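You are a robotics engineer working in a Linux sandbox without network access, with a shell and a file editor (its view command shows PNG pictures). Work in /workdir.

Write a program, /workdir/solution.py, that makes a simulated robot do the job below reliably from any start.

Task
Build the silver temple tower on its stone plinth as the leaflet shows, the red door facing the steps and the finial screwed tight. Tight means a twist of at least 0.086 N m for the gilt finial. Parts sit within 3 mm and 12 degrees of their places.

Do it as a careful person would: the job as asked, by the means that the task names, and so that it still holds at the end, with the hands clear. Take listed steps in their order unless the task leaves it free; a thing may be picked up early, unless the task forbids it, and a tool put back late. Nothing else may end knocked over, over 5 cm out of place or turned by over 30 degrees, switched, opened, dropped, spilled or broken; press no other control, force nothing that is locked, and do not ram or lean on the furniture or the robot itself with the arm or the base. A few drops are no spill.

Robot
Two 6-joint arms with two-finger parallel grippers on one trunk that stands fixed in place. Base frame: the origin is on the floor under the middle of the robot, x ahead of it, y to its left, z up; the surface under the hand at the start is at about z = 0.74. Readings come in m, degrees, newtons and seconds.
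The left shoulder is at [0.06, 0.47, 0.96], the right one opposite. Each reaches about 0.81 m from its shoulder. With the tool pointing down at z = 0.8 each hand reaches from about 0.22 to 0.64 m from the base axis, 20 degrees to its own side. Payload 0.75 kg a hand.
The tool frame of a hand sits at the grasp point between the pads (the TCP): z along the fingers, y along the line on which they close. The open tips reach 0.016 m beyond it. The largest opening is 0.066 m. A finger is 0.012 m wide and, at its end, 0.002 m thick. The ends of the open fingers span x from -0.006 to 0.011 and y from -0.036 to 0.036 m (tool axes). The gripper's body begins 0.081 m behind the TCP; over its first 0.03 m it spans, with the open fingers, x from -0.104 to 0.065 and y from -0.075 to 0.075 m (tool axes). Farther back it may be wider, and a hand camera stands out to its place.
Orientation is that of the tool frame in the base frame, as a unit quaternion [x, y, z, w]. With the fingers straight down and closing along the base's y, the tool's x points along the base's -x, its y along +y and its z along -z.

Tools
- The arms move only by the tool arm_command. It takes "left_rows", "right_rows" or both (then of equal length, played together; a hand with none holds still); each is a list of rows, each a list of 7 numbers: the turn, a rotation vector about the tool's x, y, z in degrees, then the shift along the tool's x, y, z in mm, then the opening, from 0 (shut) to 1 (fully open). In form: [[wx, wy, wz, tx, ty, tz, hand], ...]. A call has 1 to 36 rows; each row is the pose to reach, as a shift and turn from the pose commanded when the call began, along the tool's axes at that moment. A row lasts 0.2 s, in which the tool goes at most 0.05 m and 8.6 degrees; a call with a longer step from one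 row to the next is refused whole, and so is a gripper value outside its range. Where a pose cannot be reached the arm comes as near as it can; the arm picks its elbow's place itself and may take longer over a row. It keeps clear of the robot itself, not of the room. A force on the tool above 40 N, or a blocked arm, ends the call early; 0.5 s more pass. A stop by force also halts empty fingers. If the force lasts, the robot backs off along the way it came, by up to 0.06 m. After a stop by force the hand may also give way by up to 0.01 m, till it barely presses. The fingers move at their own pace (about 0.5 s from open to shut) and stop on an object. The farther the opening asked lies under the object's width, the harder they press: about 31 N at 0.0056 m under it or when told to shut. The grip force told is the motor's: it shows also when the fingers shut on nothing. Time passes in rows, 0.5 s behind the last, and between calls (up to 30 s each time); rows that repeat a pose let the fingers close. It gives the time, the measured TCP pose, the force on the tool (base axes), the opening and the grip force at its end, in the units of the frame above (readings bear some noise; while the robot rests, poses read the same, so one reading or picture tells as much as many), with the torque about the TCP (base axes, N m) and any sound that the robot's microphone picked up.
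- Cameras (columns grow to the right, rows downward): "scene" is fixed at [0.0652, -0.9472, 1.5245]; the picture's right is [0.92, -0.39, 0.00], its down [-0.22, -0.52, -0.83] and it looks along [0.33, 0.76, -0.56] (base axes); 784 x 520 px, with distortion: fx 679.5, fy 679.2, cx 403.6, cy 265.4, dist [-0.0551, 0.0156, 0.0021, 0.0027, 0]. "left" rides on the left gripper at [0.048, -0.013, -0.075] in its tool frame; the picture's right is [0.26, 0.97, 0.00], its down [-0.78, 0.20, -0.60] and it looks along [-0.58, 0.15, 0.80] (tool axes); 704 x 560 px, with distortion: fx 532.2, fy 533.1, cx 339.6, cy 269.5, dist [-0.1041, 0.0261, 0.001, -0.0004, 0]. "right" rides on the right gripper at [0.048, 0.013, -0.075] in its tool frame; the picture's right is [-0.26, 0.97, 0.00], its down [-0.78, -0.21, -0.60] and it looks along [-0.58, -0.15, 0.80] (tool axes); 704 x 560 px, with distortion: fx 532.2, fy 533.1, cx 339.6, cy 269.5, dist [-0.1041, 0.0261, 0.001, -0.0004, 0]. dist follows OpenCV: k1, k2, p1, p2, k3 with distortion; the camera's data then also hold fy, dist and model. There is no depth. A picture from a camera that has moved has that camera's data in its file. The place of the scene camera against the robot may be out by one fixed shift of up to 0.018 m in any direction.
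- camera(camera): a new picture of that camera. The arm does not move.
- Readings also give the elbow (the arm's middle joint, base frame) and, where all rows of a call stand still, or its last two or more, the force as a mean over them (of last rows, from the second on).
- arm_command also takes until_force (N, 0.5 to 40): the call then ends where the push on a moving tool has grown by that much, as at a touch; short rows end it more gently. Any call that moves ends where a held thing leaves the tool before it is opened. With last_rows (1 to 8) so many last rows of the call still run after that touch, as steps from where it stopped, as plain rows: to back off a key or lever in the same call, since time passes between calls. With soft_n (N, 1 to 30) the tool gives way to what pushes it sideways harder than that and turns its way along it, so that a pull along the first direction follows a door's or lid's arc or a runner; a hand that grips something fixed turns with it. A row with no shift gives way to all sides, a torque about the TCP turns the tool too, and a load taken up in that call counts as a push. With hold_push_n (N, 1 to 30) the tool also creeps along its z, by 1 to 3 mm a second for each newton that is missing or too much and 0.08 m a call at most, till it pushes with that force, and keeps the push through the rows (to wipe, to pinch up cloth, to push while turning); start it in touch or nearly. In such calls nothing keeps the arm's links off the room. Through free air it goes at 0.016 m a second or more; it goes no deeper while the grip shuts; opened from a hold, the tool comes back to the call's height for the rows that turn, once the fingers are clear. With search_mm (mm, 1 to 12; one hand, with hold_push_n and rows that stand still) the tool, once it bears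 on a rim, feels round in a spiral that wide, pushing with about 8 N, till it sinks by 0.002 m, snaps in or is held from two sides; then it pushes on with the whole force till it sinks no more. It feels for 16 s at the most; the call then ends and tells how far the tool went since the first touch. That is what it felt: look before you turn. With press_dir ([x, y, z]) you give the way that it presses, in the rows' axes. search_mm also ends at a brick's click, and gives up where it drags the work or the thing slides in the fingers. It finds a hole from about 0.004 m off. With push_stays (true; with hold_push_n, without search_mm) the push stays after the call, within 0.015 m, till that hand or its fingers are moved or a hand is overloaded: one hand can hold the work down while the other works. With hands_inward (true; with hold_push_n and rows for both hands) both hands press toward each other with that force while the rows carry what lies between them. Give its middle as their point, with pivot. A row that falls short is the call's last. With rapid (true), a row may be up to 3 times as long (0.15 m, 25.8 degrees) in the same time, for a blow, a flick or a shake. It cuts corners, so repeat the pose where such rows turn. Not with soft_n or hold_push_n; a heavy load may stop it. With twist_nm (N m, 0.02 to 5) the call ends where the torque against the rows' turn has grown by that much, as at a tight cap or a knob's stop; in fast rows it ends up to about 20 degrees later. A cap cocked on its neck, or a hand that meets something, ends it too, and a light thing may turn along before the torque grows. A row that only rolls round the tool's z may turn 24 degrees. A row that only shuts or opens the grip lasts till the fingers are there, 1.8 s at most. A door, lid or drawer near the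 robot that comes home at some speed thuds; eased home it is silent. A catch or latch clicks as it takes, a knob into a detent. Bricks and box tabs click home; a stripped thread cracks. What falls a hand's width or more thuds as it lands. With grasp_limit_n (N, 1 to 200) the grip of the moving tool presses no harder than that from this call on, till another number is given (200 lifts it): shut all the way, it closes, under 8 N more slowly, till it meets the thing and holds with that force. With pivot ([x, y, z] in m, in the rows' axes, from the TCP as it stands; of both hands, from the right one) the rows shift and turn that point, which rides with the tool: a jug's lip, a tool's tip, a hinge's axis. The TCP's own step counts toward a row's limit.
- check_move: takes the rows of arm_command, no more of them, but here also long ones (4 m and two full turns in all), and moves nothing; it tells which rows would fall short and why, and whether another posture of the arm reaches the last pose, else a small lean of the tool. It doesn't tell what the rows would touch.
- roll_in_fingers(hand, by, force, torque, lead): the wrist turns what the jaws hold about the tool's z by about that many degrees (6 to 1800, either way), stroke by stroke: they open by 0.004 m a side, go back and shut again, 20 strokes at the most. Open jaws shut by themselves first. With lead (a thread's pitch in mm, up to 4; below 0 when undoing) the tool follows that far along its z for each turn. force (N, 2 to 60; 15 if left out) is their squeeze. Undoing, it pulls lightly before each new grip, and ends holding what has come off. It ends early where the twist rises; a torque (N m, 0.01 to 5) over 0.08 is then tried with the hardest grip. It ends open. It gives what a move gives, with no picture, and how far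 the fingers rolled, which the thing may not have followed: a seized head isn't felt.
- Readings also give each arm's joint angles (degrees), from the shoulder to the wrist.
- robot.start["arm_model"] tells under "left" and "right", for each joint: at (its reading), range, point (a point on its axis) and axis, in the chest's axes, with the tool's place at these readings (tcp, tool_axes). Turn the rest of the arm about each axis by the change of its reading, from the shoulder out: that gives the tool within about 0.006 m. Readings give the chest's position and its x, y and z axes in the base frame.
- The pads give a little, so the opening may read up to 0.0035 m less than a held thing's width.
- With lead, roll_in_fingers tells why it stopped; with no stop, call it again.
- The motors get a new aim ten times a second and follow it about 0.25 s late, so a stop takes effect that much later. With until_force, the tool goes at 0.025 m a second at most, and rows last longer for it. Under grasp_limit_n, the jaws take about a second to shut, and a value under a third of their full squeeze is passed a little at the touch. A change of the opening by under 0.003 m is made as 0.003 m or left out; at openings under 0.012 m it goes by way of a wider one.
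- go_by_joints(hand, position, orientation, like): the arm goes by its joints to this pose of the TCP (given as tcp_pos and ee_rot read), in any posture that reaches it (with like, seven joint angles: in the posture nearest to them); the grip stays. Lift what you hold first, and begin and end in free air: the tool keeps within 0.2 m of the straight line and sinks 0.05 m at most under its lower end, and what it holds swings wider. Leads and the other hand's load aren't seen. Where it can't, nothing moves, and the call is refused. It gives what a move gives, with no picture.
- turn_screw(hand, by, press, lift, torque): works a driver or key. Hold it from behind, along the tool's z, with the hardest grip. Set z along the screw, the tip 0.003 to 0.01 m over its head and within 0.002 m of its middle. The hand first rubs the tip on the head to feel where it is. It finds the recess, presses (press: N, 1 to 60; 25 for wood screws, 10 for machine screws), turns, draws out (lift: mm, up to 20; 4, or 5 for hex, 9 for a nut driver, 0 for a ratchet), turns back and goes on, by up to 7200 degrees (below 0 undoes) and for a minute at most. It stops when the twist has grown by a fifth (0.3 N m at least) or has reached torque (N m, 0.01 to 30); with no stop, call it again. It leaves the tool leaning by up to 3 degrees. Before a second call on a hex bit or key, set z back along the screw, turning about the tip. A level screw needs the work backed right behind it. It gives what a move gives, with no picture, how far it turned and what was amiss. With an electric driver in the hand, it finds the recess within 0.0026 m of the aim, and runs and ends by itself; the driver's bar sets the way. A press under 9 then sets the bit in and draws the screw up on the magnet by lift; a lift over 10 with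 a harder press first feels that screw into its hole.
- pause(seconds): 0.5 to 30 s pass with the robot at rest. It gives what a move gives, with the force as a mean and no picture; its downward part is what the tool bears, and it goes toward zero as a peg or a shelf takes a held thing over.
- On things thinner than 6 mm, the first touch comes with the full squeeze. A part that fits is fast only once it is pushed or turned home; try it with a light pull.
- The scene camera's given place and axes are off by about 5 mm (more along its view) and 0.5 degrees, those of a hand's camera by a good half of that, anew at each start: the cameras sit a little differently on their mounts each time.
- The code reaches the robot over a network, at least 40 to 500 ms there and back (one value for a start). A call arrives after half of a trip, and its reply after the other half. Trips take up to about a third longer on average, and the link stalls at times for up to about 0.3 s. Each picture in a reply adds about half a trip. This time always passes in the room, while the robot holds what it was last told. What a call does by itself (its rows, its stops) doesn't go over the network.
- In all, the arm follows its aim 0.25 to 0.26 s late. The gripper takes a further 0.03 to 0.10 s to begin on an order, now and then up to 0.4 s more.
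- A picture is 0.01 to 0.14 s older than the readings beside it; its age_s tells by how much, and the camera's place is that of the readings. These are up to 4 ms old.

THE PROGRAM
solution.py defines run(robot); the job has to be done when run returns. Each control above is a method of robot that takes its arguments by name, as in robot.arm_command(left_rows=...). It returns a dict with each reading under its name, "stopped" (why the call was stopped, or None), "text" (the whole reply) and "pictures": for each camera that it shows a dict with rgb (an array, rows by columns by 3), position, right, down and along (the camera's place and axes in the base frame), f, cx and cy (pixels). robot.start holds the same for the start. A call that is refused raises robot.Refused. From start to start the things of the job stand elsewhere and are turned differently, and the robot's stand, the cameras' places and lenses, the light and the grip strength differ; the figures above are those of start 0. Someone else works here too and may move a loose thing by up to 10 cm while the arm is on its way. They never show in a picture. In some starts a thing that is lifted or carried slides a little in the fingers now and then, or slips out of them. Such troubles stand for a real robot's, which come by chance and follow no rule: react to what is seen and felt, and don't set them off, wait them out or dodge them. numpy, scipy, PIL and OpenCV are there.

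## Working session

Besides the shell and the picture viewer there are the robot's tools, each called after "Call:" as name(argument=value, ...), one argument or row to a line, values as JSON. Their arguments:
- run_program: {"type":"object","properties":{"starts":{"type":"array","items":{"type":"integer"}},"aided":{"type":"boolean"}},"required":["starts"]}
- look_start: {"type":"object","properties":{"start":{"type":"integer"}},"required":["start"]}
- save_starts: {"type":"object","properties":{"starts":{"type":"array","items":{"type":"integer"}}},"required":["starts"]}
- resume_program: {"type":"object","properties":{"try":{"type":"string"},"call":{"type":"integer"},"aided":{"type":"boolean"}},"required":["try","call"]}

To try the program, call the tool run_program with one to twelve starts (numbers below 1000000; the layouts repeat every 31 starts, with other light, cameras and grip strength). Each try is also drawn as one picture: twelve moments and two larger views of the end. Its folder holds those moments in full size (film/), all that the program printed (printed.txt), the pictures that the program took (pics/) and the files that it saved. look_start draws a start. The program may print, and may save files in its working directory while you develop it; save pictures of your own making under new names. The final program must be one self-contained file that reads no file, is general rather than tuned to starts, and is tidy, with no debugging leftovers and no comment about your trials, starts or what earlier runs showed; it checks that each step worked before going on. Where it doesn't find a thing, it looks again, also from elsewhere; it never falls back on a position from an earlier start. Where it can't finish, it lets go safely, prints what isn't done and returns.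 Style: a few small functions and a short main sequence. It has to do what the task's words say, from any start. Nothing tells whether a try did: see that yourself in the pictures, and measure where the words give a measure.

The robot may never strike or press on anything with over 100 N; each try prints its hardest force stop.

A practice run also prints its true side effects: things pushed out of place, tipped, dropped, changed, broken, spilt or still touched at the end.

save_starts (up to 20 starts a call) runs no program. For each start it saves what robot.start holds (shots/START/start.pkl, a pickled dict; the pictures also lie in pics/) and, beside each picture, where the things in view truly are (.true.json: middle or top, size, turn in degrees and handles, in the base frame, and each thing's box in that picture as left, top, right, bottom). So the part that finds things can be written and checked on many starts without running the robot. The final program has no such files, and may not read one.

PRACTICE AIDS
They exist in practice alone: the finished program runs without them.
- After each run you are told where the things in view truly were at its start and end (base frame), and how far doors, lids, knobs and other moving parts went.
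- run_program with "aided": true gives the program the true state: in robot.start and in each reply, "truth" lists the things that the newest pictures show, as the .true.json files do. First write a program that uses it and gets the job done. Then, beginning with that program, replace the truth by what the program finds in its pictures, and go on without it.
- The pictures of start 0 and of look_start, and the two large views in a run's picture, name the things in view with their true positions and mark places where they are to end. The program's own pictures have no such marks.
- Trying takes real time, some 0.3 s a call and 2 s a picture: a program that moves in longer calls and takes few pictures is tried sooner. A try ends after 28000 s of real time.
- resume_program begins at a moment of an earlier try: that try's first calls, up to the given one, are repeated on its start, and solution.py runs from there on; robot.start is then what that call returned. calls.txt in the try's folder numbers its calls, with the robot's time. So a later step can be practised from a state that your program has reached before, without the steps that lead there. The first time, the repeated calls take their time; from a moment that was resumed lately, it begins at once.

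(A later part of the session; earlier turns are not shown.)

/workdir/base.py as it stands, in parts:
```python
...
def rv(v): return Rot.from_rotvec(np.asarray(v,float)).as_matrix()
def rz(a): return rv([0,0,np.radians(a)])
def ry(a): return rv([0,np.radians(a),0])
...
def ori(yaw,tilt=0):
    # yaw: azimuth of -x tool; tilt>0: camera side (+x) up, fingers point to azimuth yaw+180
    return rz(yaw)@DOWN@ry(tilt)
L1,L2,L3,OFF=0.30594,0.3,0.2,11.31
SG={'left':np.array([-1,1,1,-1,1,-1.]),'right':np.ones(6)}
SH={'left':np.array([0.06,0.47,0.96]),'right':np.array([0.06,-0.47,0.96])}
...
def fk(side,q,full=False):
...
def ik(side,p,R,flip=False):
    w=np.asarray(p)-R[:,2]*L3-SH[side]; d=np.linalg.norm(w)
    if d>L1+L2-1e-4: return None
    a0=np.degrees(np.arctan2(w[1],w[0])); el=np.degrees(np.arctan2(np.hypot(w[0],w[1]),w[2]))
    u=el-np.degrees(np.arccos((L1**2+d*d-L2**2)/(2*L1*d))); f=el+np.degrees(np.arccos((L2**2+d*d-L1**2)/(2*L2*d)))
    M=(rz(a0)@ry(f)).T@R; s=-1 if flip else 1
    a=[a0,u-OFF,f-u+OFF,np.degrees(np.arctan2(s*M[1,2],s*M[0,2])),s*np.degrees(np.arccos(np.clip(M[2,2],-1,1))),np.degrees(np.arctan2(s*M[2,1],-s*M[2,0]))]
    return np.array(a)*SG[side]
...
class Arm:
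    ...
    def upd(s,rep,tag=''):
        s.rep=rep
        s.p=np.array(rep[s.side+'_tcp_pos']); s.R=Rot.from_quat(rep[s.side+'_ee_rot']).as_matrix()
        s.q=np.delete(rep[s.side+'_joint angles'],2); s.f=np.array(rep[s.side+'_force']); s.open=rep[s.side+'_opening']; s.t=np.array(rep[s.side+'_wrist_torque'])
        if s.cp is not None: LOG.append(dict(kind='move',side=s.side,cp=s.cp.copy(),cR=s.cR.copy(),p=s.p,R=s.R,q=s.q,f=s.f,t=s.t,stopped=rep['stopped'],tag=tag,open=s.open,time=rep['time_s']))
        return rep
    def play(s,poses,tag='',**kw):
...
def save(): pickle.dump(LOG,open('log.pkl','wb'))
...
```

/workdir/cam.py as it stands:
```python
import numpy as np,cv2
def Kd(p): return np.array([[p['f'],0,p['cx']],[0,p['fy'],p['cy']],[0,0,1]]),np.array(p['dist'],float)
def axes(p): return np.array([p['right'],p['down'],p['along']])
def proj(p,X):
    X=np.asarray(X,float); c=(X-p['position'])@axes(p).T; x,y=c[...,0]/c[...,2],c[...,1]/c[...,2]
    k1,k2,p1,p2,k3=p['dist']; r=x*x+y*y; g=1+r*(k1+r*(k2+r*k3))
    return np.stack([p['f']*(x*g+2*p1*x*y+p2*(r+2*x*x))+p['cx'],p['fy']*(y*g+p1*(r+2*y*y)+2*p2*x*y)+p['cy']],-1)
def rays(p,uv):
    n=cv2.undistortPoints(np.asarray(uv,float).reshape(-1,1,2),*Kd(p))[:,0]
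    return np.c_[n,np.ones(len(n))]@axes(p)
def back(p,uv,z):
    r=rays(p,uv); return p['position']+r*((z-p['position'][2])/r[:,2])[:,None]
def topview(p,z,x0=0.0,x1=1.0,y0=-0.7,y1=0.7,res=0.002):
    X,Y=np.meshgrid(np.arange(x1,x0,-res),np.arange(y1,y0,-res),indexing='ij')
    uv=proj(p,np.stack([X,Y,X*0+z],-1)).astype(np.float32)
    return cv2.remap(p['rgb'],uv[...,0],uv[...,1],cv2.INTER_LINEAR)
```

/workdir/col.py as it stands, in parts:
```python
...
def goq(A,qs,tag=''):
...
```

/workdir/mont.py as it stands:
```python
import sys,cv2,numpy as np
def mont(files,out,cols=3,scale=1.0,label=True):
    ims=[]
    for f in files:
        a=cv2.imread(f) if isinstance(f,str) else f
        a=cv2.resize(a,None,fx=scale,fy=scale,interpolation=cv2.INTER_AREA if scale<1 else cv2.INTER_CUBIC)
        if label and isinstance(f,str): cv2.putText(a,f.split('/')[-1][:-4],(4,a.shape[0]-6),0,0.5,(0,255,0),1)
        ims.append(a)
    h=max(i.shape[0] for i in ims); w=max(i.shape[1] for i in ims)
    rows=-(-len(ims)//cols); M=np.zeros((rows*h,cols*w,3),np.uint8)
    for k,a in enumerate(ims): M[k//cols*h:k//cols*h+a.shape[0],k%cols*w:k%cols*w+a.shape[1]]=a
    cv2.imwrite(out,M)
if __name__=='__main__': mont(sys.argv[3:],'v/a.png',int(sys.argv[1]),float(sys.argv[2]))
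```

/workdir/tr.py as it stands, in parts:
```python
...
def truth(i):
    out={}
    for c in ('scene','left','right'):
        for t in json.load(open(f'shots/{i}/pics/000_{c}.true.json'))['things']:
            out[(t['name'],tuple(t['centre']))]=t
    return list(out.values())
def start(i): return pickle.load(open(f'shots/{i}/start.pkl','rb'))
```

View /workdir/v/a.png

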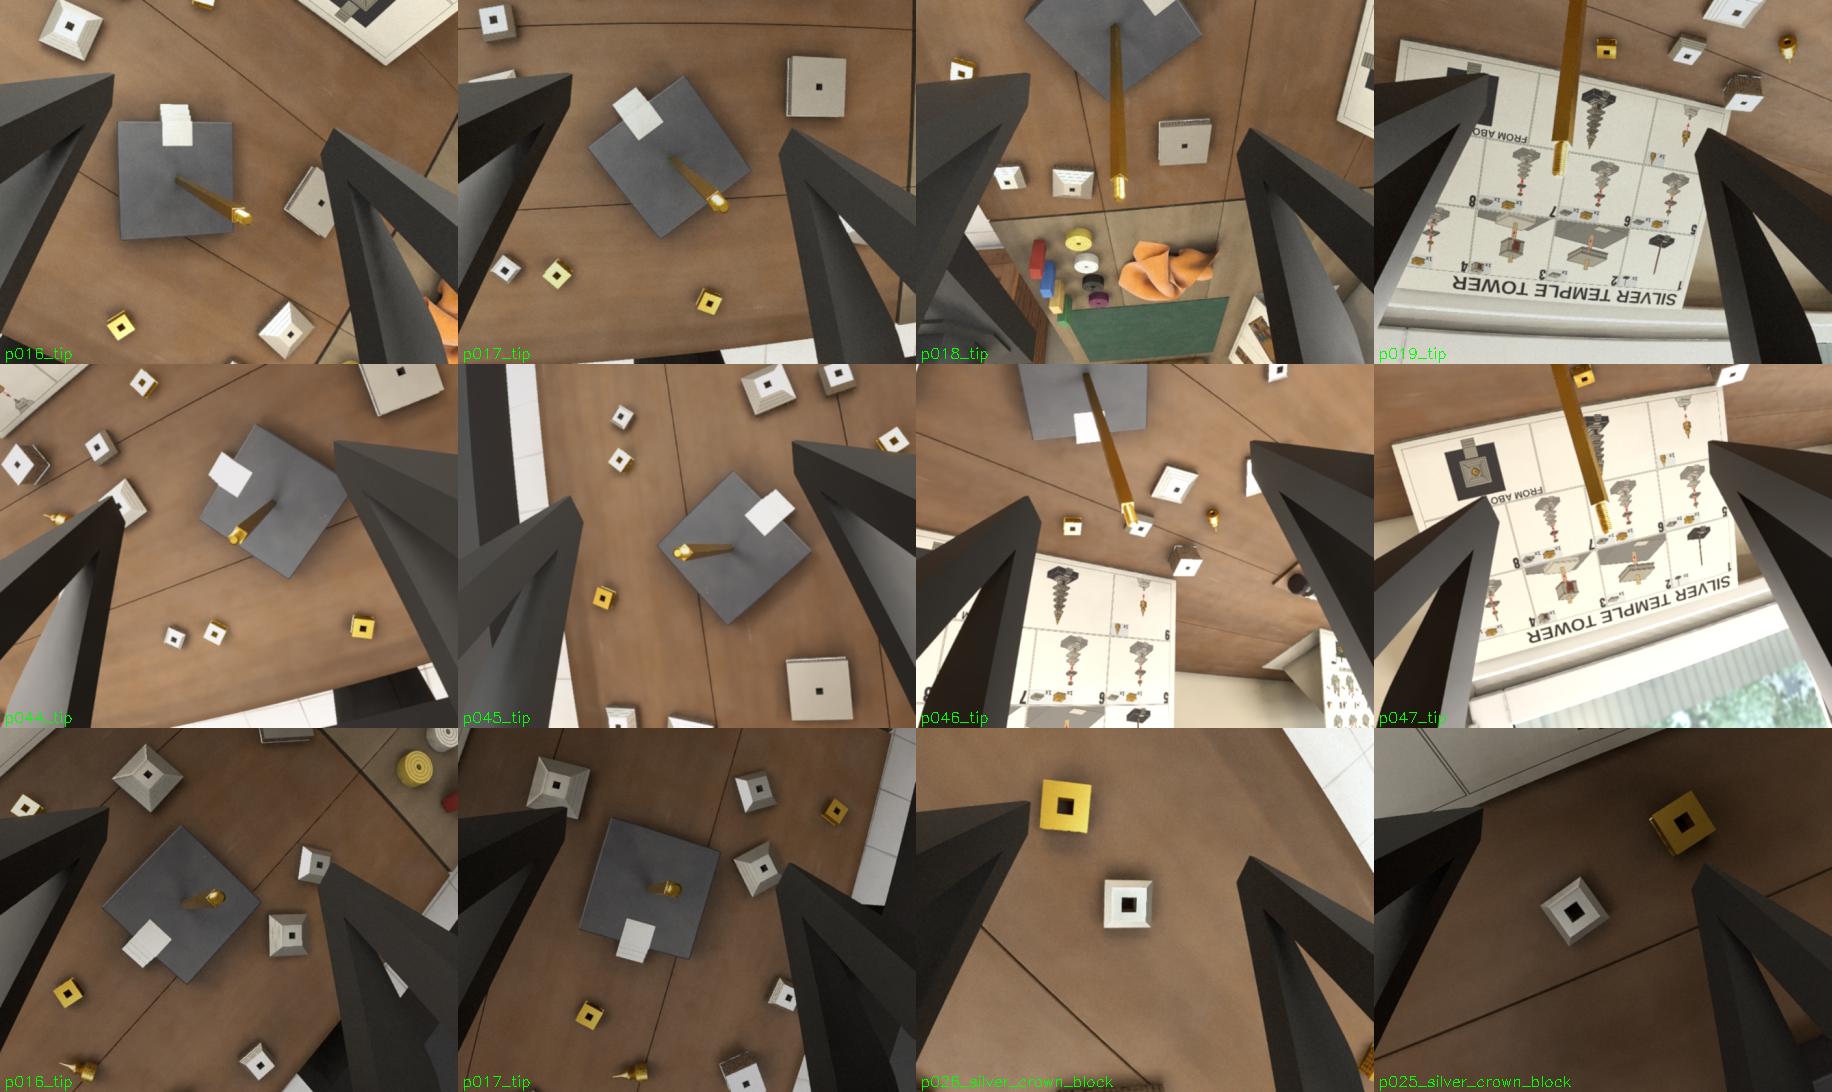

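```bash
cd /workdir; python3 -c "
import cv2,glob,numpy as np
from mont import mont
fs=sorted(glob.glob('runs/006_*/p*tip.png'))[:10]
c=[(242,214),(260,201),(203,188),(187,156),(237,172),(225,187),(215,150),(230,152),(216,171),(215,161)]
ims=[]
for f,(x,y) in zip(fs,c):
    x=int(x/.65);y=int(y/.65); ims.append(cv2.resize(cv2.imread(f)[y-40:y+40,x-40:x+40],(400,400),interpolation=cv2.INTER_CUBIC))
mont(ims,'v/a.png',5)
"
```

```text
(no output)
```

View /workdir/v/a.png

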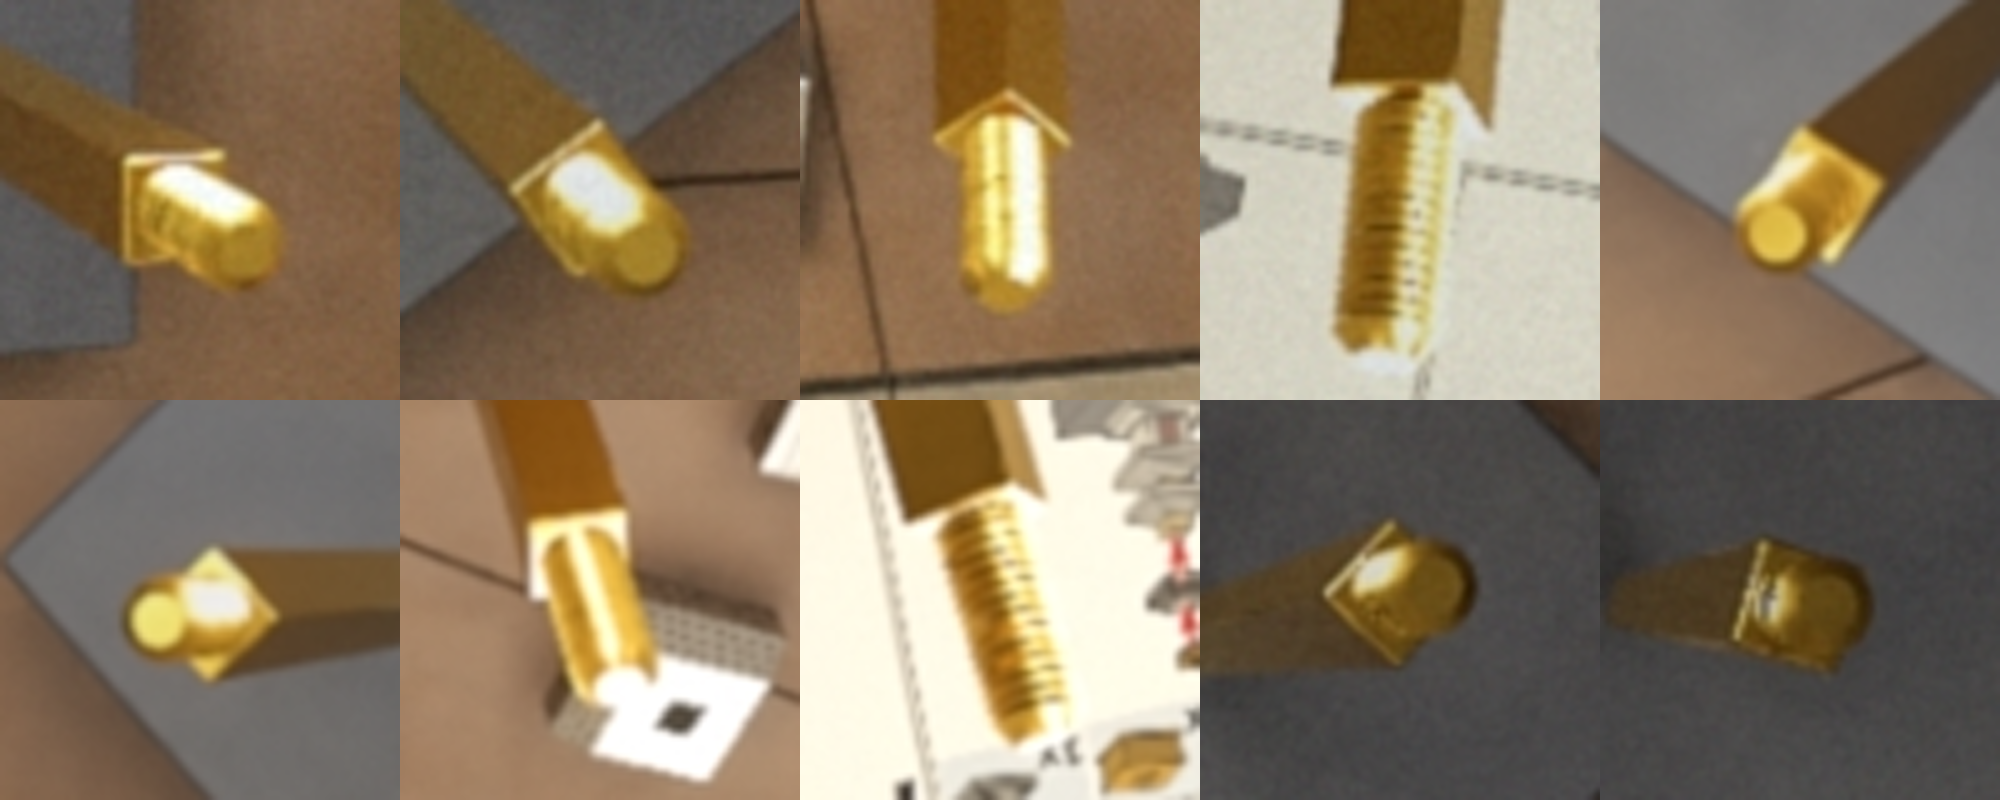

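```bash
cd /workdir; cat > an1.py <<'E'
import pickle,glob,re,numpy as np,cv2
from cam import *; from tr import truth
from base import *
from scipy.optimize import least_squares
def load(d):
    out=[]
    for l in pickle.load(open(d+'/log.pkl','rb')):
        if l['kind']=='pic':
            l['pic']['rgb']=cv2.imread(d+'/'+l['name'])[...,::-1].copy(); out.append(l)
    return out
def holes(p,z=0.755):
    res=0.001; c=p['position']; X,Y=np.meshgrid(np.arange(0.12,0.75,res),np.arange(-0.52,0.55,res),indexing='ij')
    P=np.stack([X,Y,X*0+z],-1); cc=(P-c)@axes(p).T
    ok=(cc[...,2]>0.03)&(np.hypot(cc[...,0],cc[...,1])<0.95*cc[...,2])
    uv=proj(p,P).astype(np.float32); uv[~ok]=-9
    g=cv2.remap(p['rgb'][...,:2].astype(np.float32).mean(-1),uv[...,0],uv[...,1],cv2.INTER_LINEAR)
    cen=cv2.blur(g,(4,4)); cen=cv2.GaussianBlur(g,(0,0),1.3); k=np.zeros((15,15),np.uint8); cv2.circle(k,(7,7),7,1,1)
    ring=cv2.erode(cv2.GaussianBlur(g,(0,0),0.7),k); s=(ring-cen)/(ring+10)
    m=(s==cv2.dilate(s,np.ones((9,9))))&(s>0.3)
    out=[]
    for i,j in zip(*np.nonzero(m)):
        w=g[i-7:i+8,j-7:j+8]
        if w.shape!=(15,15): continue
        t=np.clip((ring[i,j]*0.8-w)/(ring[i,j]*0.8-cen[i,j]*1.2-1),0,1)*(np.hypot(*np.mgrid[-7:8,-7:8])<7)
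        d=(np.mgrid[-7:8,-7:8]*t).sum((1,2))/t.sum()
        out.append(np.r_[proj(p,P[i,j]+[d[0]*res,d[1]*res,0]),s[i,j],t.sum()])
    return np.array(out).reshape(-1,4)
def moved(p,x):
    q=dict(p); R=rv(x[3:6]); q['position']=p['position']+x[:3]
    for k in('right','down','along'): q[k]=R@p[k]
    return q
def pnp(p,T):
    X=np.array([[*t['centre'][:2],t['foot_top_z'][1]] for t in T if ('silver' in t['name'] or 'spacer' in t['name'])])
    h=holes(p)
    if len(h)<4: return
    U=proj(p,X); vis=((X-p['position'])@p['along']>0.05)&(abs(U-[352,280]).max(1)<450); X=X[vis]; U=U[vis]
    best=None
    for a in U:
        for b in h[:,:2]:
            if np.linalg.norm(a-b)<80:
                D=np.linalg.norm((U+b-a)[:,None]-h[None,:,:2],axis=2); s=np.exp(-(D.min(1)/18)**2).sum()
                if best is None or s>best[0]: best=(s,D)
    if best is None: return
    D=best[1]; x=np.zeros(6)
    for th in (25,10,4):
        m=D.min(1)<th
        if m.sum()<5: return
        ob=h[D.argmin(1)[m],:2]
        r=least_squares(lambda x:(proj(moved(p,x),X[m])-ob).ravel(),x,x_scale=0.01,loss='soft_l1'); x=r.x
        D=np.linalg.norm(proj(moved(p,x),X)[:,None]-h[None,:,:2],axis=2)
    return x,X[m],ob,np.sqrt((r.fun**2).mean())
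if __name__=='__main__':
    res={}
    for d in sorted(glob.glob('runs/006_*')):
        n=int(re.search(r'start(\d+)',d)[1]); T=truth(n%31); res[n]=[]
        for l in load(d):
            r=pnp(l['pic'],T)
            if r is None: continue
            x,X,ob,e=r; l['pic'].pop('rgb'); res[n].append((l,x,X,ob))
            dR=rv(x[3:]); tcp=l['pic']['position']+x[:3]+dR@(l['p']-l['pic']['position'])-l['p']
            if n==1: print(n,l['side'][0],l['name'][:8],len(X),'%.2f'%e,'q',l['q'].round(0),'dtcp',(tcp*1000).round(1),'rot',np.degrees(x[3:]).round(1))
    pickle.dump(res,open('pnp.pkl','wb'))
E
python3 an1.py
```

```text
1 l p000_wid 6 0.31 q [ 47.  45.  40.  13.  70. 142.] dtcp [2.8 5.8 3.3] rot [-1.   2.7  0.2]
1 l p002_wid 6 0.33 q [ 55.  27.  60.  -3. 106.  -3.] dtcp [-0.1  5.3  3.3] rot [-0.3  2.4  0.7]
1 l p003_wid 9 0.29 q [ 52.  31.  57.  -4. 112. -26.] dtcp [0.9 4.4 3.9] rot [-0.4  2.4  0.7]
1 l p004_wid 5 0.22 q [71. 22. 76. -1. 90. 21.] dtcp [1.9 6.5 3.9] rot [0.5 2.7 1.1]
1 l p005_wid 5 0.22 q [ 42.  15.  88.  32.  47. 122.] dtcp [4.2 3.9 3.9] rot [-1.2  2.9  0.5]
1 l p006_wid 8 0.40 q [ 34.  17.  88. -14.  67. -96.] dtcp [-0.6  4.4 -0.1] rot [-1.3  2.   1.6]
1 l p007_wid 7 0.41 q [  39.   -0.  119.  -36.   26. -124.] dtcp [ 2.9 10.8 -2.4] rot [-1.2  1.9  2.4]
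1 l p008_wid 5 0.13 q [ 28.  15.  82.  38.  67. 108.] dtcp [13.2 -0.1  1.2] rot [-1.2  4.3  0.3]
1 l p009_wid 5 0.11 q [  44.   46.   36.   -1.   85. -159.] dtcp [0.9 6.1 2.6] rot [-1.2  2.3  0.6]
1 l p011_wid 7 0.23 q [  54.   25.   63.  -37.   89. -106.] dtcp [ 0.9  6.6 -2. ] rot [-0.8  2.3  1.3]
1 l p013_wid 7 0.31 q [  53.   -4.  108.  -44.   52. -115.] dtcp [ 2.5 11.1 -3.4] rot [-1.1  2.2  2. ]
1 l p014_wid 5 0.15 q [ 43.  45.  40.  -3. 103. -83.] dtcp [1.  4.1 3.7] rot [-0.8  2.3  0.6]
1 l p015_wid 6 0.34 q [  55.   -3.  119.  -27.   23. -138.] dtcp [ 4.2  9.7 -1.6] rot [-0.6  2.1  2.1]
1 l p017_tip 5 0.10 q [  56.   29.   67.  -24.   62. -133.] dtcp [ 2.2  7.7 -1.2] rot [-0.5  2.3  1.4]
1 r p029_wid 7 0.23 q [ 54.  21.  69.  -8. 107. -32.] dtcp [-3.4 -0.6  1.5] rot [ 2.2  2.4 -2.2]
1 r p030_wid 6 0.16 q [ 40.   7.  91.  -6.  91. -66.] dtcp [-2.2  0.9 -0.1] rot [ 2.7  2.1 -2.6]
1 r p038_wid 9 0.26 q [64. 12. 94. -6. 82. -4.] dtcp [-4.9 -0.2  1.8] rot [ 1.9  2.7 -3.1]
1 r p041_wid 5 0.23 q [60. 28. 60. 19. 86. 85.] dtcp [-3.3 -1.   7.2] rot [ 1.8  2.9 -1.9]
1 r p044_tip 7 0.23 q [  62.   47.   31.  -28.   87. -111.] dtcp [-1.2 -2.9 -1.6] rot [ 2.5  2.8 -1.5]
1 r p045_tip 7 0.26 q [ 44.  45.  37.  31.  77. 129.] dtcp [-1.3 -3.1  8.9] rot [ 2.5  2.6 -1.5]
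1 r p046_tip 5 0.20 q [52. 40. 40.  6. 89.  2.] dtcp [-0.8 -2.7  4.6] rot [ 2.5  3.1 -1.4]/workdir/an1.py:15: RuntimeWarning: overflow encountered in cast
  uv=proj(p,P).astype(np.float32); uv[~ok]=-9
```

```bash
cd /workdir; cat > an2.py <<'E'
import pickle,numpy as np,warnings
from an1 import *
res=pickle.load(open('pnp.pkl','rb'))
def grav(side,q):
    p,R,J=fk(side,q,True); w=p-R[:,2]*L3; a=np.asarray(q)*SG[side]; F=rz(a[0])@ry(a[1]+a[2]); e=w-F[:,2]*L2
    t=np.zeros(6); ax=J[3:].T; pts=[SH[side],SH[side],e,w,w,w]
    for m,c,n in((0.8,(SH[side]*0.3+e*0.7),2),(0.75,e*0.4+w*0.6,3),(0.9,p+R@[-0.015,0,-0.115],6)):
        for j in range(n): t[j]+=ax[j]@np.cross(c-pts[j],[0,0,-9.81*m])
    return t
def prep(d,n):
    LOGS=pickle.load(open(d+'/log.pkl','rb')); last={}; out={}
    for l in LOGS:
        if l['kind']=='move': last[l['side']]=l
        else: out[l['name']]=last[l['side']]
    return out
groups={'off':6,'bt':3,'br':2,'sag':4,'fr':6,'cam':6,'tt':3}
def campose(l,mv,P):
    side=l['side']; q=l['q']; p0,R0,J=fk(side,q,True)
    g=l['g']; dq=P['off']+np.r_[0,P['sag']*g[1:5],0]+P['fr']*l['s']
    p1,R1=fk(side,q+dq)
    B=rv(np.radians(np.r_[P['br'],0])); p1=SH[side]+B@(p1-SH[side])+P['bt']/1000; R1=B@R1
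    dR=R1@R0.T; pic=l['pic']; A=axes(pic).T
    c=p1+dR@(pic['position']-p0+R0@P['cam'][:3]/1000); A=dR@A@rv(np.radians(P['cam'][3:]))
    o=dict(pic); o['position']=c; o['right'],o['down'],o['along']=A.T
    return o
for n in res:
  mv=prep(f'runs/006_start{n}',n)
  for side in('left','right'):
    D=[r for r in res[n] if r[0]['side']==side]
    for r in D:
        l=r[0]; m=mv[l['name']]; l['g']=grav(side,l['q']); J=fk(side,l['q'],True)[2]; l['s']=np.clip((J.T@np.r_[m['f'],m['t']])/np.array([3,2,2,.3,.3,.05]),-1,1)
    for use in(['off','cam'],['off','bt','cam'],['off','bt','br','cam'],['off','bt','sag','cam'],['off','bt','br','sag','cam'],['off','bt','br','sag','cam','fr']):
        def unpack(x):
            P={k:np.zeros(v) for k,v in groups.items()}; i=0
            for k in use: P[k]=x[i:i+groups[k]]; i+=groups[k]
            return P
        sig=np.concatenate([{'off':[3]*6,'bt':[20]*3,'br':[2]*2,'sag':[1]*4,'fr':[.5]*6,'cam':[2,2,2,.3,.3,.3]}[k] for k in use])
        def f(x):
            P=unpack(x); return np.concatenate([(proj(campose(l,None,P),X)-ob).ravel() for l,_,X,ob in D]+[x/sig*0.5])
        r=least_squares(f,np.zeros(len(sig))); e=r.fun[:-len(sig)]
        print(n,side,len(D),use,'%.2f'%np.sqrt((e**2).mean()))
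        if len(use)>=5: print('    ',{k:v.round(2).tolist() for k,v in unpack(r.x).items() if k in use})
E
python3 an2.py
```

```text
1 left 14 ['off', 'cam'] 0.85
1 left 14 ['off', 'bt', 'cam'] 0.49
1 left 14 ['off', 'bt', 'br', 'cam'] 0.43
1 left 14 ['off', 'bt', 'sag', 'cam'] 0.45
1 left 14 ['off', 'bt', 'br', 'sag', 'cam'] 0.42
     {'off': [-0.69, -0.31, 0.66, 2.26, 1.26, 0.11], 'bt': [5.84, 1.78, -0.99], 'br': [-0.16, 0.1], 'sag': [0.01, -0.09, -0.26, -0.21], 'cam': [0.17, -0.66, -2.71, 0.09, 0.22, 0.11]}
1 left 14 ['off', 'bt', 'br', 'sag', 'cam', 'fr'] 0.39
     {'off': [-0.72, -0.26, 0.48, 2.23, 1.28, 0.11], 'bt': [5.35, 1.76, -0.24], 'br': [-0.2, 0.11], 'sag': [0.01, -0.07, -0.16, -0.21], 'fr': [-0.03, 0.03, -0.04, -0.0, 0.01, 0.0], 'cam': [-0.05, -0.41, -2.12, 0.11, 0.19, 0.15]}
1 right 7 ['off', 'cam'] 0.68
1 right 7 ['off', 'bt', 'cam'] 0.34
1 right 7 ['off', 'bt', 'br', 'cam'] 0.30
1 right 7 ['off', 'bt', 'sag', 'cam'] 0.33
1 right 7 ['off', 'bt', 'br', 'sag', 'cam'] 0.29
     {'off': [-0.89, 0.28, -0.8, 3.14, 0.28, 1.25], 'bt': [-1.89, -3.73, 0.55], 'br': [0.32, 0.03], 'sag': [-0.0, 0.03, 0.26, 0.05], 'cam': [-0.07, -1.18, 1.06, 0.08, 0.18, 0.18]}
1 right 7 ['off', 'bt', 'br', 'sag', 'cam', 'fr'] 0.26
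     {'off': [-0.84, 0.96, -1.42, 3.16, 0.15, 1.29], 'bt': [-1.69, -4.18, 0.41], 'br': [0.69, -0.27], 'sag': [-0.02, 0.19, 0.54, -0.08], 'fr': [0.04, 0.05, -0.11, -0.01, 0.11, 0.0], 'cam': [0.26, -1.1, 0.2, 0.11, 0.19, 0.19]}
14 left 15 ['off', 'cam'] 0.78
14 left 15 ['off', 'bt', 'cam'] 0.66
14 left 15 ['off', 'bt', 'br', 'cam'] 0.48
14 left 15 ['off', 'bt', 'sag', 'cam'] 0.60
14 left 15 ['off', 'bt', 'br', 'sag', 'cam'] 0.47
     {'off': [0.35, 0.35, -0.44, -1.59, -0.85, 1.46], 'bt': [-3.8, -2.36, 1.71], 'br': [0.26, -0.38], 'sag': [0.01, 0.06, 0.13, -0.01], 'cam': [1.07, 0.75, 1.59, 0.16, 0.07, 0.02]}
14 left 15 ['off', 'bt', 'br', 'sag', 'cam', 'fr'] 0.47
     {'off': [0.36, 0.41, -0.52, -1.6, -0.81, 1.47], 'bt': [-3.8, -2.31, 1.34], 'br': [0.24, -0.4], 'sag': [0.01, 0.06, 0.12, -0.06], 'fr': [0.02, -0.0, 0.01, 0.01, -0.02, -0.02], 'cam': [1.17, 0.65, 1.39, 0.15, 0.07, 0.01]}
14 right 11 ['off', 'cam'] 0.94
14 right 11 ['off', 'bt', 'cam'] 0.58
14 right 11 ['off', 'bt', 'br', 'cam'] 0.56
14 right 11 ['off', 'bt', 'sag', 'cam'] 0.57
14 right 11 ['off', 'bt', 'br', 'sag', 'cam'] 0.55
     {'off': [-0.51, 0.33, -0.61, 1.73, 1.62, 1.39], 'bt': [4.48, -1.63, -1.27], 'br': [-0.05, -0.17], 'sag': [-0.01, 0.14, -0.3, -0.43], 'cam': [-1.93, -2.13, -1.18, 0.06, 0.04, 0.1]}
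14 right 11 ['off', 'bt', 'br', 'sag', 'cam', 'fr'] 0.53
     {'off': [-0.55, 0.36, -0.34, 1.74, 1.53, 1.35], 'bt': [4.01, -1.72, -0.46], 'br': [0.0, -0.18], 'sag': [0.0, 0.07, -0.37, -0.24], 'fr': [0.02, 0.01, -0.03, 0.05, 0.03, 0.01], 'cam': [-2.18, -2.22, -0.83, 0.09, 0.04, 0.11]}
5 left 11 ['off', 'cam'] 0.70
5 left 11 ['off', 'bt', 'cam'] 0.48
5 left 11 ['off', 'bt', 'br', 'cam'] 0.35
5 left 11 ['off', 'bt', 'sag', 'cam'] 0.46
5 left 11 ['off', 'bt', 'br', 'sag', 'cam'] 0.34
     {'off': [-0.26, -0.63, 0.04, 0.73, -0.65, 0.54], 'bt': [-1.23, 0.53, 0.37], 'br': [-0.05, 0.45], 'sag': [-0.0, 0.08, -0.08, -0.11], 'cam': [5.4, -2.46, -3.07, -0.15, 0.03, 0.06]}
5 left 11 ['off', 'bt', 'br', 'sag', 'cam', 'fr'] 0.33
     {'off': [-0.28, -0.4, -0.05, 0.74, -0.68, 0.53], 'bt': [-1.64, 0.83, 1.17], 'br': [-0.07, 0.41], 'sag': [-0.01, 0.08, -0.01, -0.03], 'fr': [-0.02, -0.01, 0.04, 0.01, -0.03, -0.0], 'cam': [5.41, -2.5, -2.65, -0.15, 0.03, 0.06]}
5 right 11 ['off', 'cam'] 0.73
5 right 11 ['off', 'bt', 'cam'] 0.56
5 right 11 ['off', 'bt', 'br', 'cam'] 0.42
5 right 11 ['off', 'bt', 'sag', 'cam'] 0.54
5 right 11 ['off', 'bt', 'br', 'sag', 'cam'] 0.41
     {'off': [-0.99, -0.15, -0.19, 3.37, -0.15, -1.16], 'bt': [1.54, -4.12, 0.7], 'br': [0.44, 0.22], 'sag': [0.01, 0.08, 0.2, 0.07], 'cam': [3.15, 3.1, -2.61, 0.15, -0.01, -0.05]}
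5 right 11 ['off', 'bt', 'br', 'sag', 'cam', 'fr'] 0.41
     {'off': [-1.01, -0.03, -0.24, 3.38, -0.18, -1.17], 'bt': [1.54, -4.13, 1.03], 'br': [0.56, 0.11], 'sag': [0.01, 0.1, 0.29, 0.1], 'fr': [-0.03, 0.01, -0.02, -0.02, 0.02, 0.01], 'cam': [3.19, 3.0, -2.3, 0.15, 0.01, -0.05]}
```

```bash
cd /workdir
cat > an3.py <<'E'
import pickle,numpy as np
from base import *
def grav(side,q):
    p,R,J=fk(side,q,True); w=p-R[:,2]*L3; a=np.asarray(q)*SG[side]; F=rz(a[0])@ry(a[1]+a[2]); e=w-F[:,2]*L2
    t=np.zeros(6); ax=J[3:].T; pts=[SH[side],SH[side],e,w,w,w]
    for m,c,n in((0.8,(SH[side]*0.3+e*0.7),2),(0.75,e*0.4+w*0.6,3),(0.9,p+R@[-0.015,0,-0.115],6)):
        for j in range(n): t[j]+=ax[j]@np.cross(c-pts[j],[0,0,-9.81*m])
    return t
for n in(1,5,14):
  LG=pickle.load(open(f'runs/006_start{n}/log.pkl','rb'))
  for side in('left','right'):
    M=[l for l in LG if l['kind']=='move' and l['side']==side]; rows=[]
    for a,b in zip(M,M[1:]):
        qc=ik(side,b['cp'],b['cR']); qm=ik(side,b['p'],b['R']); J=fk(side,b['q'],True)[2]
        rows.append((qc-b['q'],b['q']-a['q'],J.T@np.r_[b['f'],b['t']],grav(side,b['q']),fk(side,b['q'])[0]-b['p']))
    E,D,T,G,F=map(np.array,zip(*rows))
    print(n,side,'fk-p',(F.mean(0)*1000).round(2),(F.std(0)*1000).round(2))
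    for j in range(6):
        m=abs(D[:,j])>3; A=np.c_[np.sign(D[m,j]),G[m,j],np.ones(m.sum())]; c=np.linalg.lstsq(A,E[m,j],rcond=None)[0]
        A2=np.c_[T[:,j],G[:,j],np.ones(len(T))]; c2=np.linalg.lstsq(A2,E[:,j],rcond=None)[0]
        print('  j',j,'lag,g,c',c.round(2),'res %.2f'%np.std(A@c-E[m,j]),'| tau,g,c',c2.round(3),'res %.2f'%np.std(A2@c2-E[:,j]),'tau %.2f'%np.median(abs(T[:,j])))
E
python3 an3.py
```

```text
1 left fk-p [ 0.34 -0.28 -0.39] [0.27 0.33 0.29]
  j 0 lag,g,c [ 0.07  0.   -0.01] res 0.20 | tau,g,c [ 0.025  0.    -0.019] res 0.20 tau 0.55
  j 1 lag,g,c [ 0.92 -0.21  1.03] res 0.62 | tau,g,c [-0.135  0.104 -1.219] res 0.94 tau 1.33
  j 2 lag,g,c [ 0.2  -0.02  0.39] res 0.63 | tau,g,c [-0.008  0.049  0.15 ] res 0.74 tau 4.15
  j 3 lag,g,c [0.14 0.11 0.2 ] res 0.24 | tau,g,c [-0.139 -0.297  0.216] res 0.27 tau 0.25
  j 4 lag,g,c [ 0.22 -0.03 -0.23] res 0.34 | tau,g,c [-0.017 -0.132 -0.217] res 0.40 tau 2.86
  j 5 lag,g,c [ 0.19  1.76 -0.07] res 0.25 | tau,g,c [-1.991  3.544 -0.052] res 0.28 tau 0.03
1 right fk-p [ 0.28  0.24 -0.25] [0.27 0.29 0.32]
  j 0 lag,g,c [-0.01  0.    0.12] res 0.46 | tau,g,c [0.062 0.    0.054] res 0.43 tau 0.74
  j 1 lag,g,c [ 1.   -0.14  0.7 ] res 0.53 | tau,g,c [ 0.127  0.09  -1.138] res 1.01 tau 1.19
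  j 2 lag,g,c [ 0.29 -0.25  1.31] res 0.61 | tau,g,c [-0.045 -0.27   1.383] res 0.63 tau 4.88
  j 3 lag,g,c [ 0.3   0.78 -0.12] res 0.36 | tau,g,c [-0.332 -0.182 -0.075] res 0.39 tau 0.17
  j 4 lag,g,c [ 0.18 -0.2  -0.12] res 0.37 | tau,g,c [-0.002 -0.485 -0.124] res 0.44 tau 3.17
  j 5 lag,g,c [ 0.11 -4.28  0.11] res 0.41 | tau,g,c [ 0.31  -4.441  0.118] res 0.43 tau 0.04
5 left fk-p [ 0.26 -0.24 -0.57] [0.23 0.28 0.31]
  j 0 lag,g,c [0.1  0.   0.07] res 0.35 | tau,g,c [0.006 0.    0.021] res 0.30 tau 0.47
  j 1 lag,g,c [ 0.92 -0.18  0.83] res 0.65 | tau,g,c [ 0.077  0.069 -1.218] res 1.00 tau 1.44
  j 2 lag,g,c [ 0.46  0.12 -0.09] res 0.44 | tau,g,c [-0.085  0.193 -0.323] res 0.42 tau 5.00
  j 3 lag,g,c [ 0.06  0.15 -0.01] res 0.33 | tau,g,c [-0.518 -0.658 -0.014] res 0.30 tau 0.16
  j 4 lag,g,c [ 0.15 -0.19 -0.31] res 0.28 | tau,g,c [ 0.008 -0.163 -0.282] res 0.31 tau 3.25
  j 5 lag,g,c [ 0.24 -1.64  0.16] res 0.31 | tau,g,c [-2.933 -0.353  0.138] res 0.34 tau 0.04
5 right fk-p [ 0.33  0.31 -0.38] [0.31 0.29 0.35]
  j 0 lag,g,c [0.11 0.   0.11] res 0.37 | tau,g,c [-0.037  0.     0.081] res 0.35 tau 0.84
  j 1 lag,g,c [ 0.94 -0.12  0.29] res 0.54 | tau,g,c [ 0.049  0.165 -1.899] res 1.00 tau 1.64
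  j 2 lag,g,c [ 0.28  0.35 -1.14] res 0.55 | tau,g,c [-0.059  0.294 -0.915] res 0.54 tau 5.45
  j 3 lag,g,c [ 0.28  1.11 -0.32] res 0.38 | tau,g,c [-0.204 -0.122 -0.283] res 0.42 tau 0.26
  j 4 lag,g,c [ 0.09 -0.65 -0.08] res 0.35 | tau,g,c [ 0.003 -0.658 -0.104] res 0.35 tau 3.59
  j 5 lag,g,c [0.14 4.92 0.23] res 0.45 | tau,g,c [-1.144  5.433  0.214] res 0.45 tau 0.06
14 left fk-p [ 0.32 -0.29 -0.4 ] [0.25 0.28 0.28]
  j 0 lag,g,c [0.04 0.   0.1 ] res 0.27 | tau,g,c [-0.021  0.     0.036] res 0.23 tau 0.61
  j 1 lag,g,c [ 0.77 -0.03 -0.09] res 0.67 | tau,g,c [-0.041  0.218 -1.868] res 0.96 tau 1.21
  j 2 lag,g,c [ 0.44 -0.06  0.25] res 0.19 | tau,g,c [-0.077 -0.207  0.932] res 0.22 tau 5.29
  j 3 lag,g,c [ 0.13 -0.48 -0.26] res 0.26 | tau,g,c [-0.075 -0.847 -0.253] res 0.27 tau 0.26
  j 4 lag,g,c [ 0.17 -0.16 -0.07] res 0.16 | tau,g,c [-0.004 -0.377 -0.051] res 0.23 tau 3.66
  j 5 lag,g,c [0.23 0.78 0.14] res 0.29 | tau,g,c [-2.851 -0.653  0.15 ] res 0.30 tau 0.06
14 right fk-p [ 0.27  0.25 -0.46] [0.3  0.31 0.33]
  j 0 lag,g,c [0.05 0.   0.1 ] res 0.26 | tau,g,c [0.001 0.    0.126] res 0.31 tau 0.53
  j 1 lag,g,c [ 0.69 -0.08  0.19] res 0.58 | tau,g,c [ 0.135  0.068 -1.012] res 0.79 tau 1.23
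  j 2 lag,g,c [ 0.17 -0.    0.39] res 0.27 | tau,g,c [-0.041  0.172 -0.323] res 0.29 tau 4.82
  j 3 lag,g,c [ 0.11  0.49 -0.16] res 0.30 | tau,g,c [-0.457  0.486 -0.121] res 0.34 tau 0.20
  j 4 lag,g,c [ 0.12 -0.29 -0.19] res 0.22 | tau,g,c [ 0.002 -0.054 -0.224] res 0.25 tau 3.14
  j 5 lag,g,c [0.31 1.43 0.07] res 0.23 | tau,g,c [-5.921  3.109  0.076] res 0.29 tau 0.04
```

```bash
cd /workdir; cat > e3.py <<'E'
def run(robot):
    L=Arm(robot,'left'); R=Arm(robot,'right'); L.verbose=R.verbose=False
    goq(R,[ik('right',R.cp,R.cR),np.array([5,-35,110,0,80,0.])])
    A=L; q0=ik('left',[0.42,0.1,1.03],ori(-20+180,36)); print(q0)
    goq(A,[ik('left',A.cp,A.cR),q0-[0,10,0,0,0,0],q0])
    for j in range(6):
        st=[.08,.25,.12,.12,.12,.12][j]; out=[]
        for k in list(range(0,8))+list(range(8,-8,-1))+list(range(-8,1)):
            q=q0.copy(); q[j]+=st*k; A.play([fk('left',q)],f'j{j}')
            out.append((st*k,A.q[j]-q0[j]))
        print(j,' '.join('%.2f:%.2f'%o for o in out))
    # closed loops
    for k in range(3):
        goq(A,[q0,q0+[-20,-20,20,20,20,-60]]); goq(A,[q0+[-20,-20,20,20,20,-60],q0]); print('loop',A.q-q0,A.f)
    for k in range(3):
        A.upd(robot.pause(seconds=2)); print('pause',A.q-q0,A.p,A.f)
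    A.joints(*fk('left',q0+[0,-10,0,0,0,0])); A.joints(*fk('left',q0)); print(A.q-q0); print(A.rep['text'])
    save()
E
cat base.py col.py e3.py > solution.py
```

```text
(no output)
```

Call:
run_program(
  starts=[1],
)

```text
start 1: the program crashed; ended at 184 s after 210 calls; force stops 0; side effects: none; picture: runs/007_start1/film.png
truly, at the start (base frame, m): stone plinth middle [0.425, 0.028, 0.851], turned 125.0 degrees; silver terrace middle [0.483, -0.129, 0.747], turned 88.0 degrees; silver shrine room middle [0.574, 0.275, 0.755], turned 109.0 degrees; widest silver roof middle [0.408, 0.282, 0.748], turned -134.0 degrees; gilt spacer middle [0.263, 0.38, 0.745], turned -157.0 degrees; wide silver roof middle [0.34, -0.183, 0.748], turned -103.0 degrees; gilt spacer middle [0.588, 0.101, 0.745], turned -156.0 degrees; medium silver roof middle [0.48, 0.181, 0.748], turned 11.0 degrees; gilt spacer middle [0.306, 0.14, 0.745], turned 43.0 degrees; narrow silver roof middle [0.262, -0.16, 0.748], turned 177.0 degrees; gilt spacer middle [0.263, -0.013, 0.745], turned -26.0 degrees; narrowest silver roof middle [0.549, 0.177, 0.748], turned 97.0 degrees; silver crown block middle [0.314, 0.191, 0.745], turned 137.0 degrees; gilt finial middle [0.502, 0.272, 0.749], turned 53.0 degrees; yellow calico mop middle [0.325, -0.305, 0.748], turned -90.0 degrees; red polish stick middle [0.259, -0.32, 0.767], turned -100.0 degrees
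truly, at the end (base frame, m): stone plinth middle [0.425, 0.028, 0.851], turned 125.0 degrees; silver terrace middle [0.483, -0.129, 0.747], turned 88.0 degrees; silver shrine room middle [0.574, 0.275, 0.755], turned 109.0 degrees; widest silver roof middle [0.408, 0.282, 0.748], turned -134.0 degrees; gilt spacer middle [0.263, 0.38, 0.745], turned -157.0 degrees; wide silver roof middle [0.34, -0.183, 0.748], turned -103.0 degrees; medium silver roof middle [0.48, 0.181, 0.748], turned 11.0 degrees; gilt spacer middle [0.306, 0.14, 0.745], turned 43.0 degrees; narrow silver roof middle [0.262, -0.16, 0.748], turned 177.0 degrees; gilt spacer middle [0.263, -0.013, 0.745], turned -26.0 degrees; narrowest silver roof middle [0.549, 0.177, 0.748], turned 97.0 degrees; silver crown block middle [0.314, 0.191, 0.745], turned 137.0 degrees; gilt finial middle [0.502, 0.272, 0.749], turned 53.0 degrees; leaflet middle [0.742, 0.104, 0.873], turned -84.0 degrees; tan polish stick middle [0.259, -0.448, 0.767], turned -86.0 degrees; blue polish stick middle [0.259, -0.384, 0.767], turned -93.0 degrees
]
loop [  0.1124  13.8547 -21.4515 -11.3246   6.2208  12.5343] [-11.8  15.1  -4.2]
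OFF time_s: 174.0
left_tcp_pos: [0.389, 0.2332, 1.0149]
left_ee_rot: [0.93, -0.332, 0.153, -0.042]
left_force: [10.2, -10.5, 0.7]
left_wrist_torque: [-0.13, -0.22, 0.0]
left_opening: 0.0659
left_grasp_force: 0.0
left_joint angles: [41.0, -0.2, 0.0, 100.9, -11.9, 65.0, -174.7]
left_elbow: [0.104, 0.432, 1.26]
right_tcp_pos: [0.3063, -0.4484, 1.1349]
right_ee_rot: [-0.039, 0.975, 0.017, 0.217]
right_force: [1.1, 0.1, 0.3]
right_wrist_torque: [0.01, -0.01, -0.03]
right_opening: 0.0659
right_grasp_force: 0.1
right_joint angles: [4.2, -35.7, 0.0, 110.7, 1.0, 80.0, -0.4]
right_elbow: [-0.0661, -0.4789, 1.2379]
left joints allow a turn about the tool's z of: [0.0, -350.0]
chest position: [-0.0001, 0.0001, 0.96]
chest axes: [[1.0, 0.0, 0.0], [0.0, 1.0, 0.0], [0.0, 0.0, 1.0]]
OFF time_s: 175.9
left_tcp_pos: [0.4853, 0.0616, 1.0587]
left_ee_rot: [0.922, -0.068, 0.38, 0.033]
left_force: [-11.1, 15.0, -4.0]
left_wrist_torque: [0.25, 0.3, 0.22]
left_opening: 0.0659
left_grasp_force: 0.0
left_joint angles: [53.5, 24.9, 0.0, 66.4, -35.3, 58.6, -124.3]
left_elbow: [0.1669, 0.3248, 1.2071]
right_tcp_pos: [0.3063, -0.4485, 1.1349]
right_ee_rot: [-0.039, 0.975, 0.017, 0.217]
right_force: [-0.8, -0.4, -0.1]
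right_wrist_torque: [-0.01, -0.01, -0.03]
right_opening: 0.0659
right_grasp_force: 0.0
right_joint angles: [4.2, -35.7, 0.0, 110.7, 1.0, 80.0, -0.4]
right_elbow: [-0.0661, -0.4789, 1.2379]
left joints allow a turn about the tool's z of: [50.0, -300.0]
chest position: [-0.0001, 0.0001, 0.96]
chest axes: [[1.0, 0.0, 0.0], [0.0, 1.0, 0.0], [0.0, 0.0, 1.0]]
loop [  0.6124  13.5547 -21.9515 -11.2246   7.1208  12.5343] [-11.1  15.   -4. ]
pause [  0.6124  13.6547 -22.0515 -11.2246   7.1208  12.5343] [0.4853 0.0612 1.0589] [-9.8 13.9 -3.1]
pause [  0.6124  13.6547 -22.1515 -11.2246   7.0208  12.5343] [0.4854 0.0607 1.0592] [-7.7 10.7 -2.3]
pause [  0.6124  13.7547 -22.2515 -11.3246   7.0208  12.5343] [0.4856 0.0602 1.0594] [-6.8  8.9 -0.9]
Traceback (most recent call last):
  File "solution.py", line 151, in run
    A.joints(*fk('left',q0+[0,-10,0,0,0,0])); A.joints(*fk('left',q0)); print(A.q-q0); print(A.rep['text'])
    ^^^^^^^^
AttributeError: 'Arm' object has no attribute 'joints'
```

```bash
cd /workdir; head -8 runs/007_start1/printed.txt | cut -c1-700; sed -n 3,8p runs/007_start1/calls.txt
```

```text
[  52.8876   11.3453   88.3515  -24.0754   51.4792 -136.8343]
0 0.00:0.01 0.08:0.01 0.16:0.11 0.24:0.21 0.32:0.31 0.40:0.51 0.48:0.51 0.56:0.51 0.64:0.51 0.56:0.51 0.48:0.51 0.40:0.51 0.32:0.41 0.24:0.41 0.16:0.31 0.08:0.21 0.00:0.21 -0.08:0.11 -0.16:0.01 -0.24:-0.09 -0.32:-0.09 -0.40:-0.19 -0.48:-0.29 -0.56:-0.39 -0.64:-0.39 -0.56:-0.39 -0.48:-0.29 -0.40:-0.29 -0.32:-0.29 -0.24:-0.19 -0.16:-0.09 -0.08:0.01 0.00:0.01
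1 0.00:0.05 0.25:0.05 0.50:0.15 0.75:0.45 1.00:0.65 1.25:1.05 1.50:1.25 1.75:1.35 2.00:1.55 1.75:1.65 1.50:1.65 1.25:1.65 1.00:1.65 0.75:1.65 0.50:1.65 0.25:1.65 0.00:1.55 -0.25:1.55 -0.50:1.25 -0.75:1.05 -1.00:0.75 -1.25:0.55 -1.50:0.45 -1.75:-0.05 -2.00:-0.35 -1.75:-0.35 -1.50:-0.35 -1.25:-0.35 -1.00:-0.35 -0.75:-0.35 -0.50:-0.35 -0.25:-0.35 0.00:-0.35
2 0.00:-0.25 0.12:-0.25 0.24:0.05 0.36:0.05 0.48:0.05 0.60:0.35 0.72:0.45 0.84:0.65 0.96:0.65 0.84:0.65 0.72:0.65 0.60:0.65 0.48:0.35 0.36:0.35 0.24:0.25 0.12:0.25 0.00:0.05 -0.12:0.05 -0.24:0.05 -0.36:-0.25 -0.48:-0.25 -0.60:-0.65 -0.72:-0.75 -0.84:-0.75 -0.96:-0.95 -0.84:-1.05 -0.72:-1.05 -0.60:-1.05 -0.48:-0.85 -0.36:-0.85 -0.24:-0.75 -0.12:-0.45 0.00:-0.35
3 0.00:-0.02 0.12:-0.02 0.24:-0.02 0.36:-0.02 0.48:-0.02 0.60:0.18 0.72:0.28 0.84:0.28 0.96:0.58 0.84:0.58 0.72:0.58 0.60:0.28 0.48:0.28 0.36:0.28 0.24:-0.02 0.12:-0.02 0.00:-0.32 -0.12:-0.32 -0.24:-0.32 -0.36:-0.62 -0.48:-0.62 -0.60:-0.62 -0.72:-0.82 -0.84:-1.12 -0.96:-1.12 -0.84:-1.12 -0.72:-1.12 -0.60:-1.12 -0.48:-1.12 -0.36:-0.72 -0.24:-0.72 -0.12:-0.72 0.00:-0.72
4 0.00:0.12 0.12:0.12 0.24:0.32 0.36:0.32 0.48:0.32 0.60:0.52 0.72:0.62 0.84:0.92 0.96:0.92 0.84:0.92 0.72:1.02 0.60:1.02 0.48:1.02 0.36:1.02 0.24:0.92 0.12:0.92 0.00:0.92 -0.12:0.12 -0.24:0.12 -0.36:0.02 -0.48:-0.18 -0.60:-0.28 -0.72:-0.28 -0.84:-0.18 -0.96:-0.18 -0.84:-0.28 -0.72:-0.28 -0.60:-0.28 -0.48:-0.38 -0.36:-0.38 -0.24:0.12 -0.12:0.12 0.00:0.12
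5 0.00:0.03 0.12:0.03 0.24:0.03 0.36:0.03 0.48:0.83 0.60:0.83 0.72:0.83 0.84:0.83 0.96:0.83 0.84:0.83 0.72:0.83 0.60:0.83 0.48:0.83 0.36:0.83 0.24:0.83 0.12:0.43 0.00:0.43 -0.12:0.43 -0.24:0.43 -0.36:0.23 -0.48:0.03 -0.60:0.03 -0.72:-0.17 -0.84:-0.37 -0.96:-0.37 -0.84:-0.47 -0.72:-0.47 -0.60:-0.47 -0.48:-0.57 -0.36:-0.57 -0.24:0.03 -0.12:0.03 0.00:0.03
OFF time_s: 166.1
3 10.2 s arm_command
4 10.9 s arm_command
5 11.7 s arm_command
6 12.5 s arm_command
7 13.3 s arm_command
8 14.0 s arm_command
```

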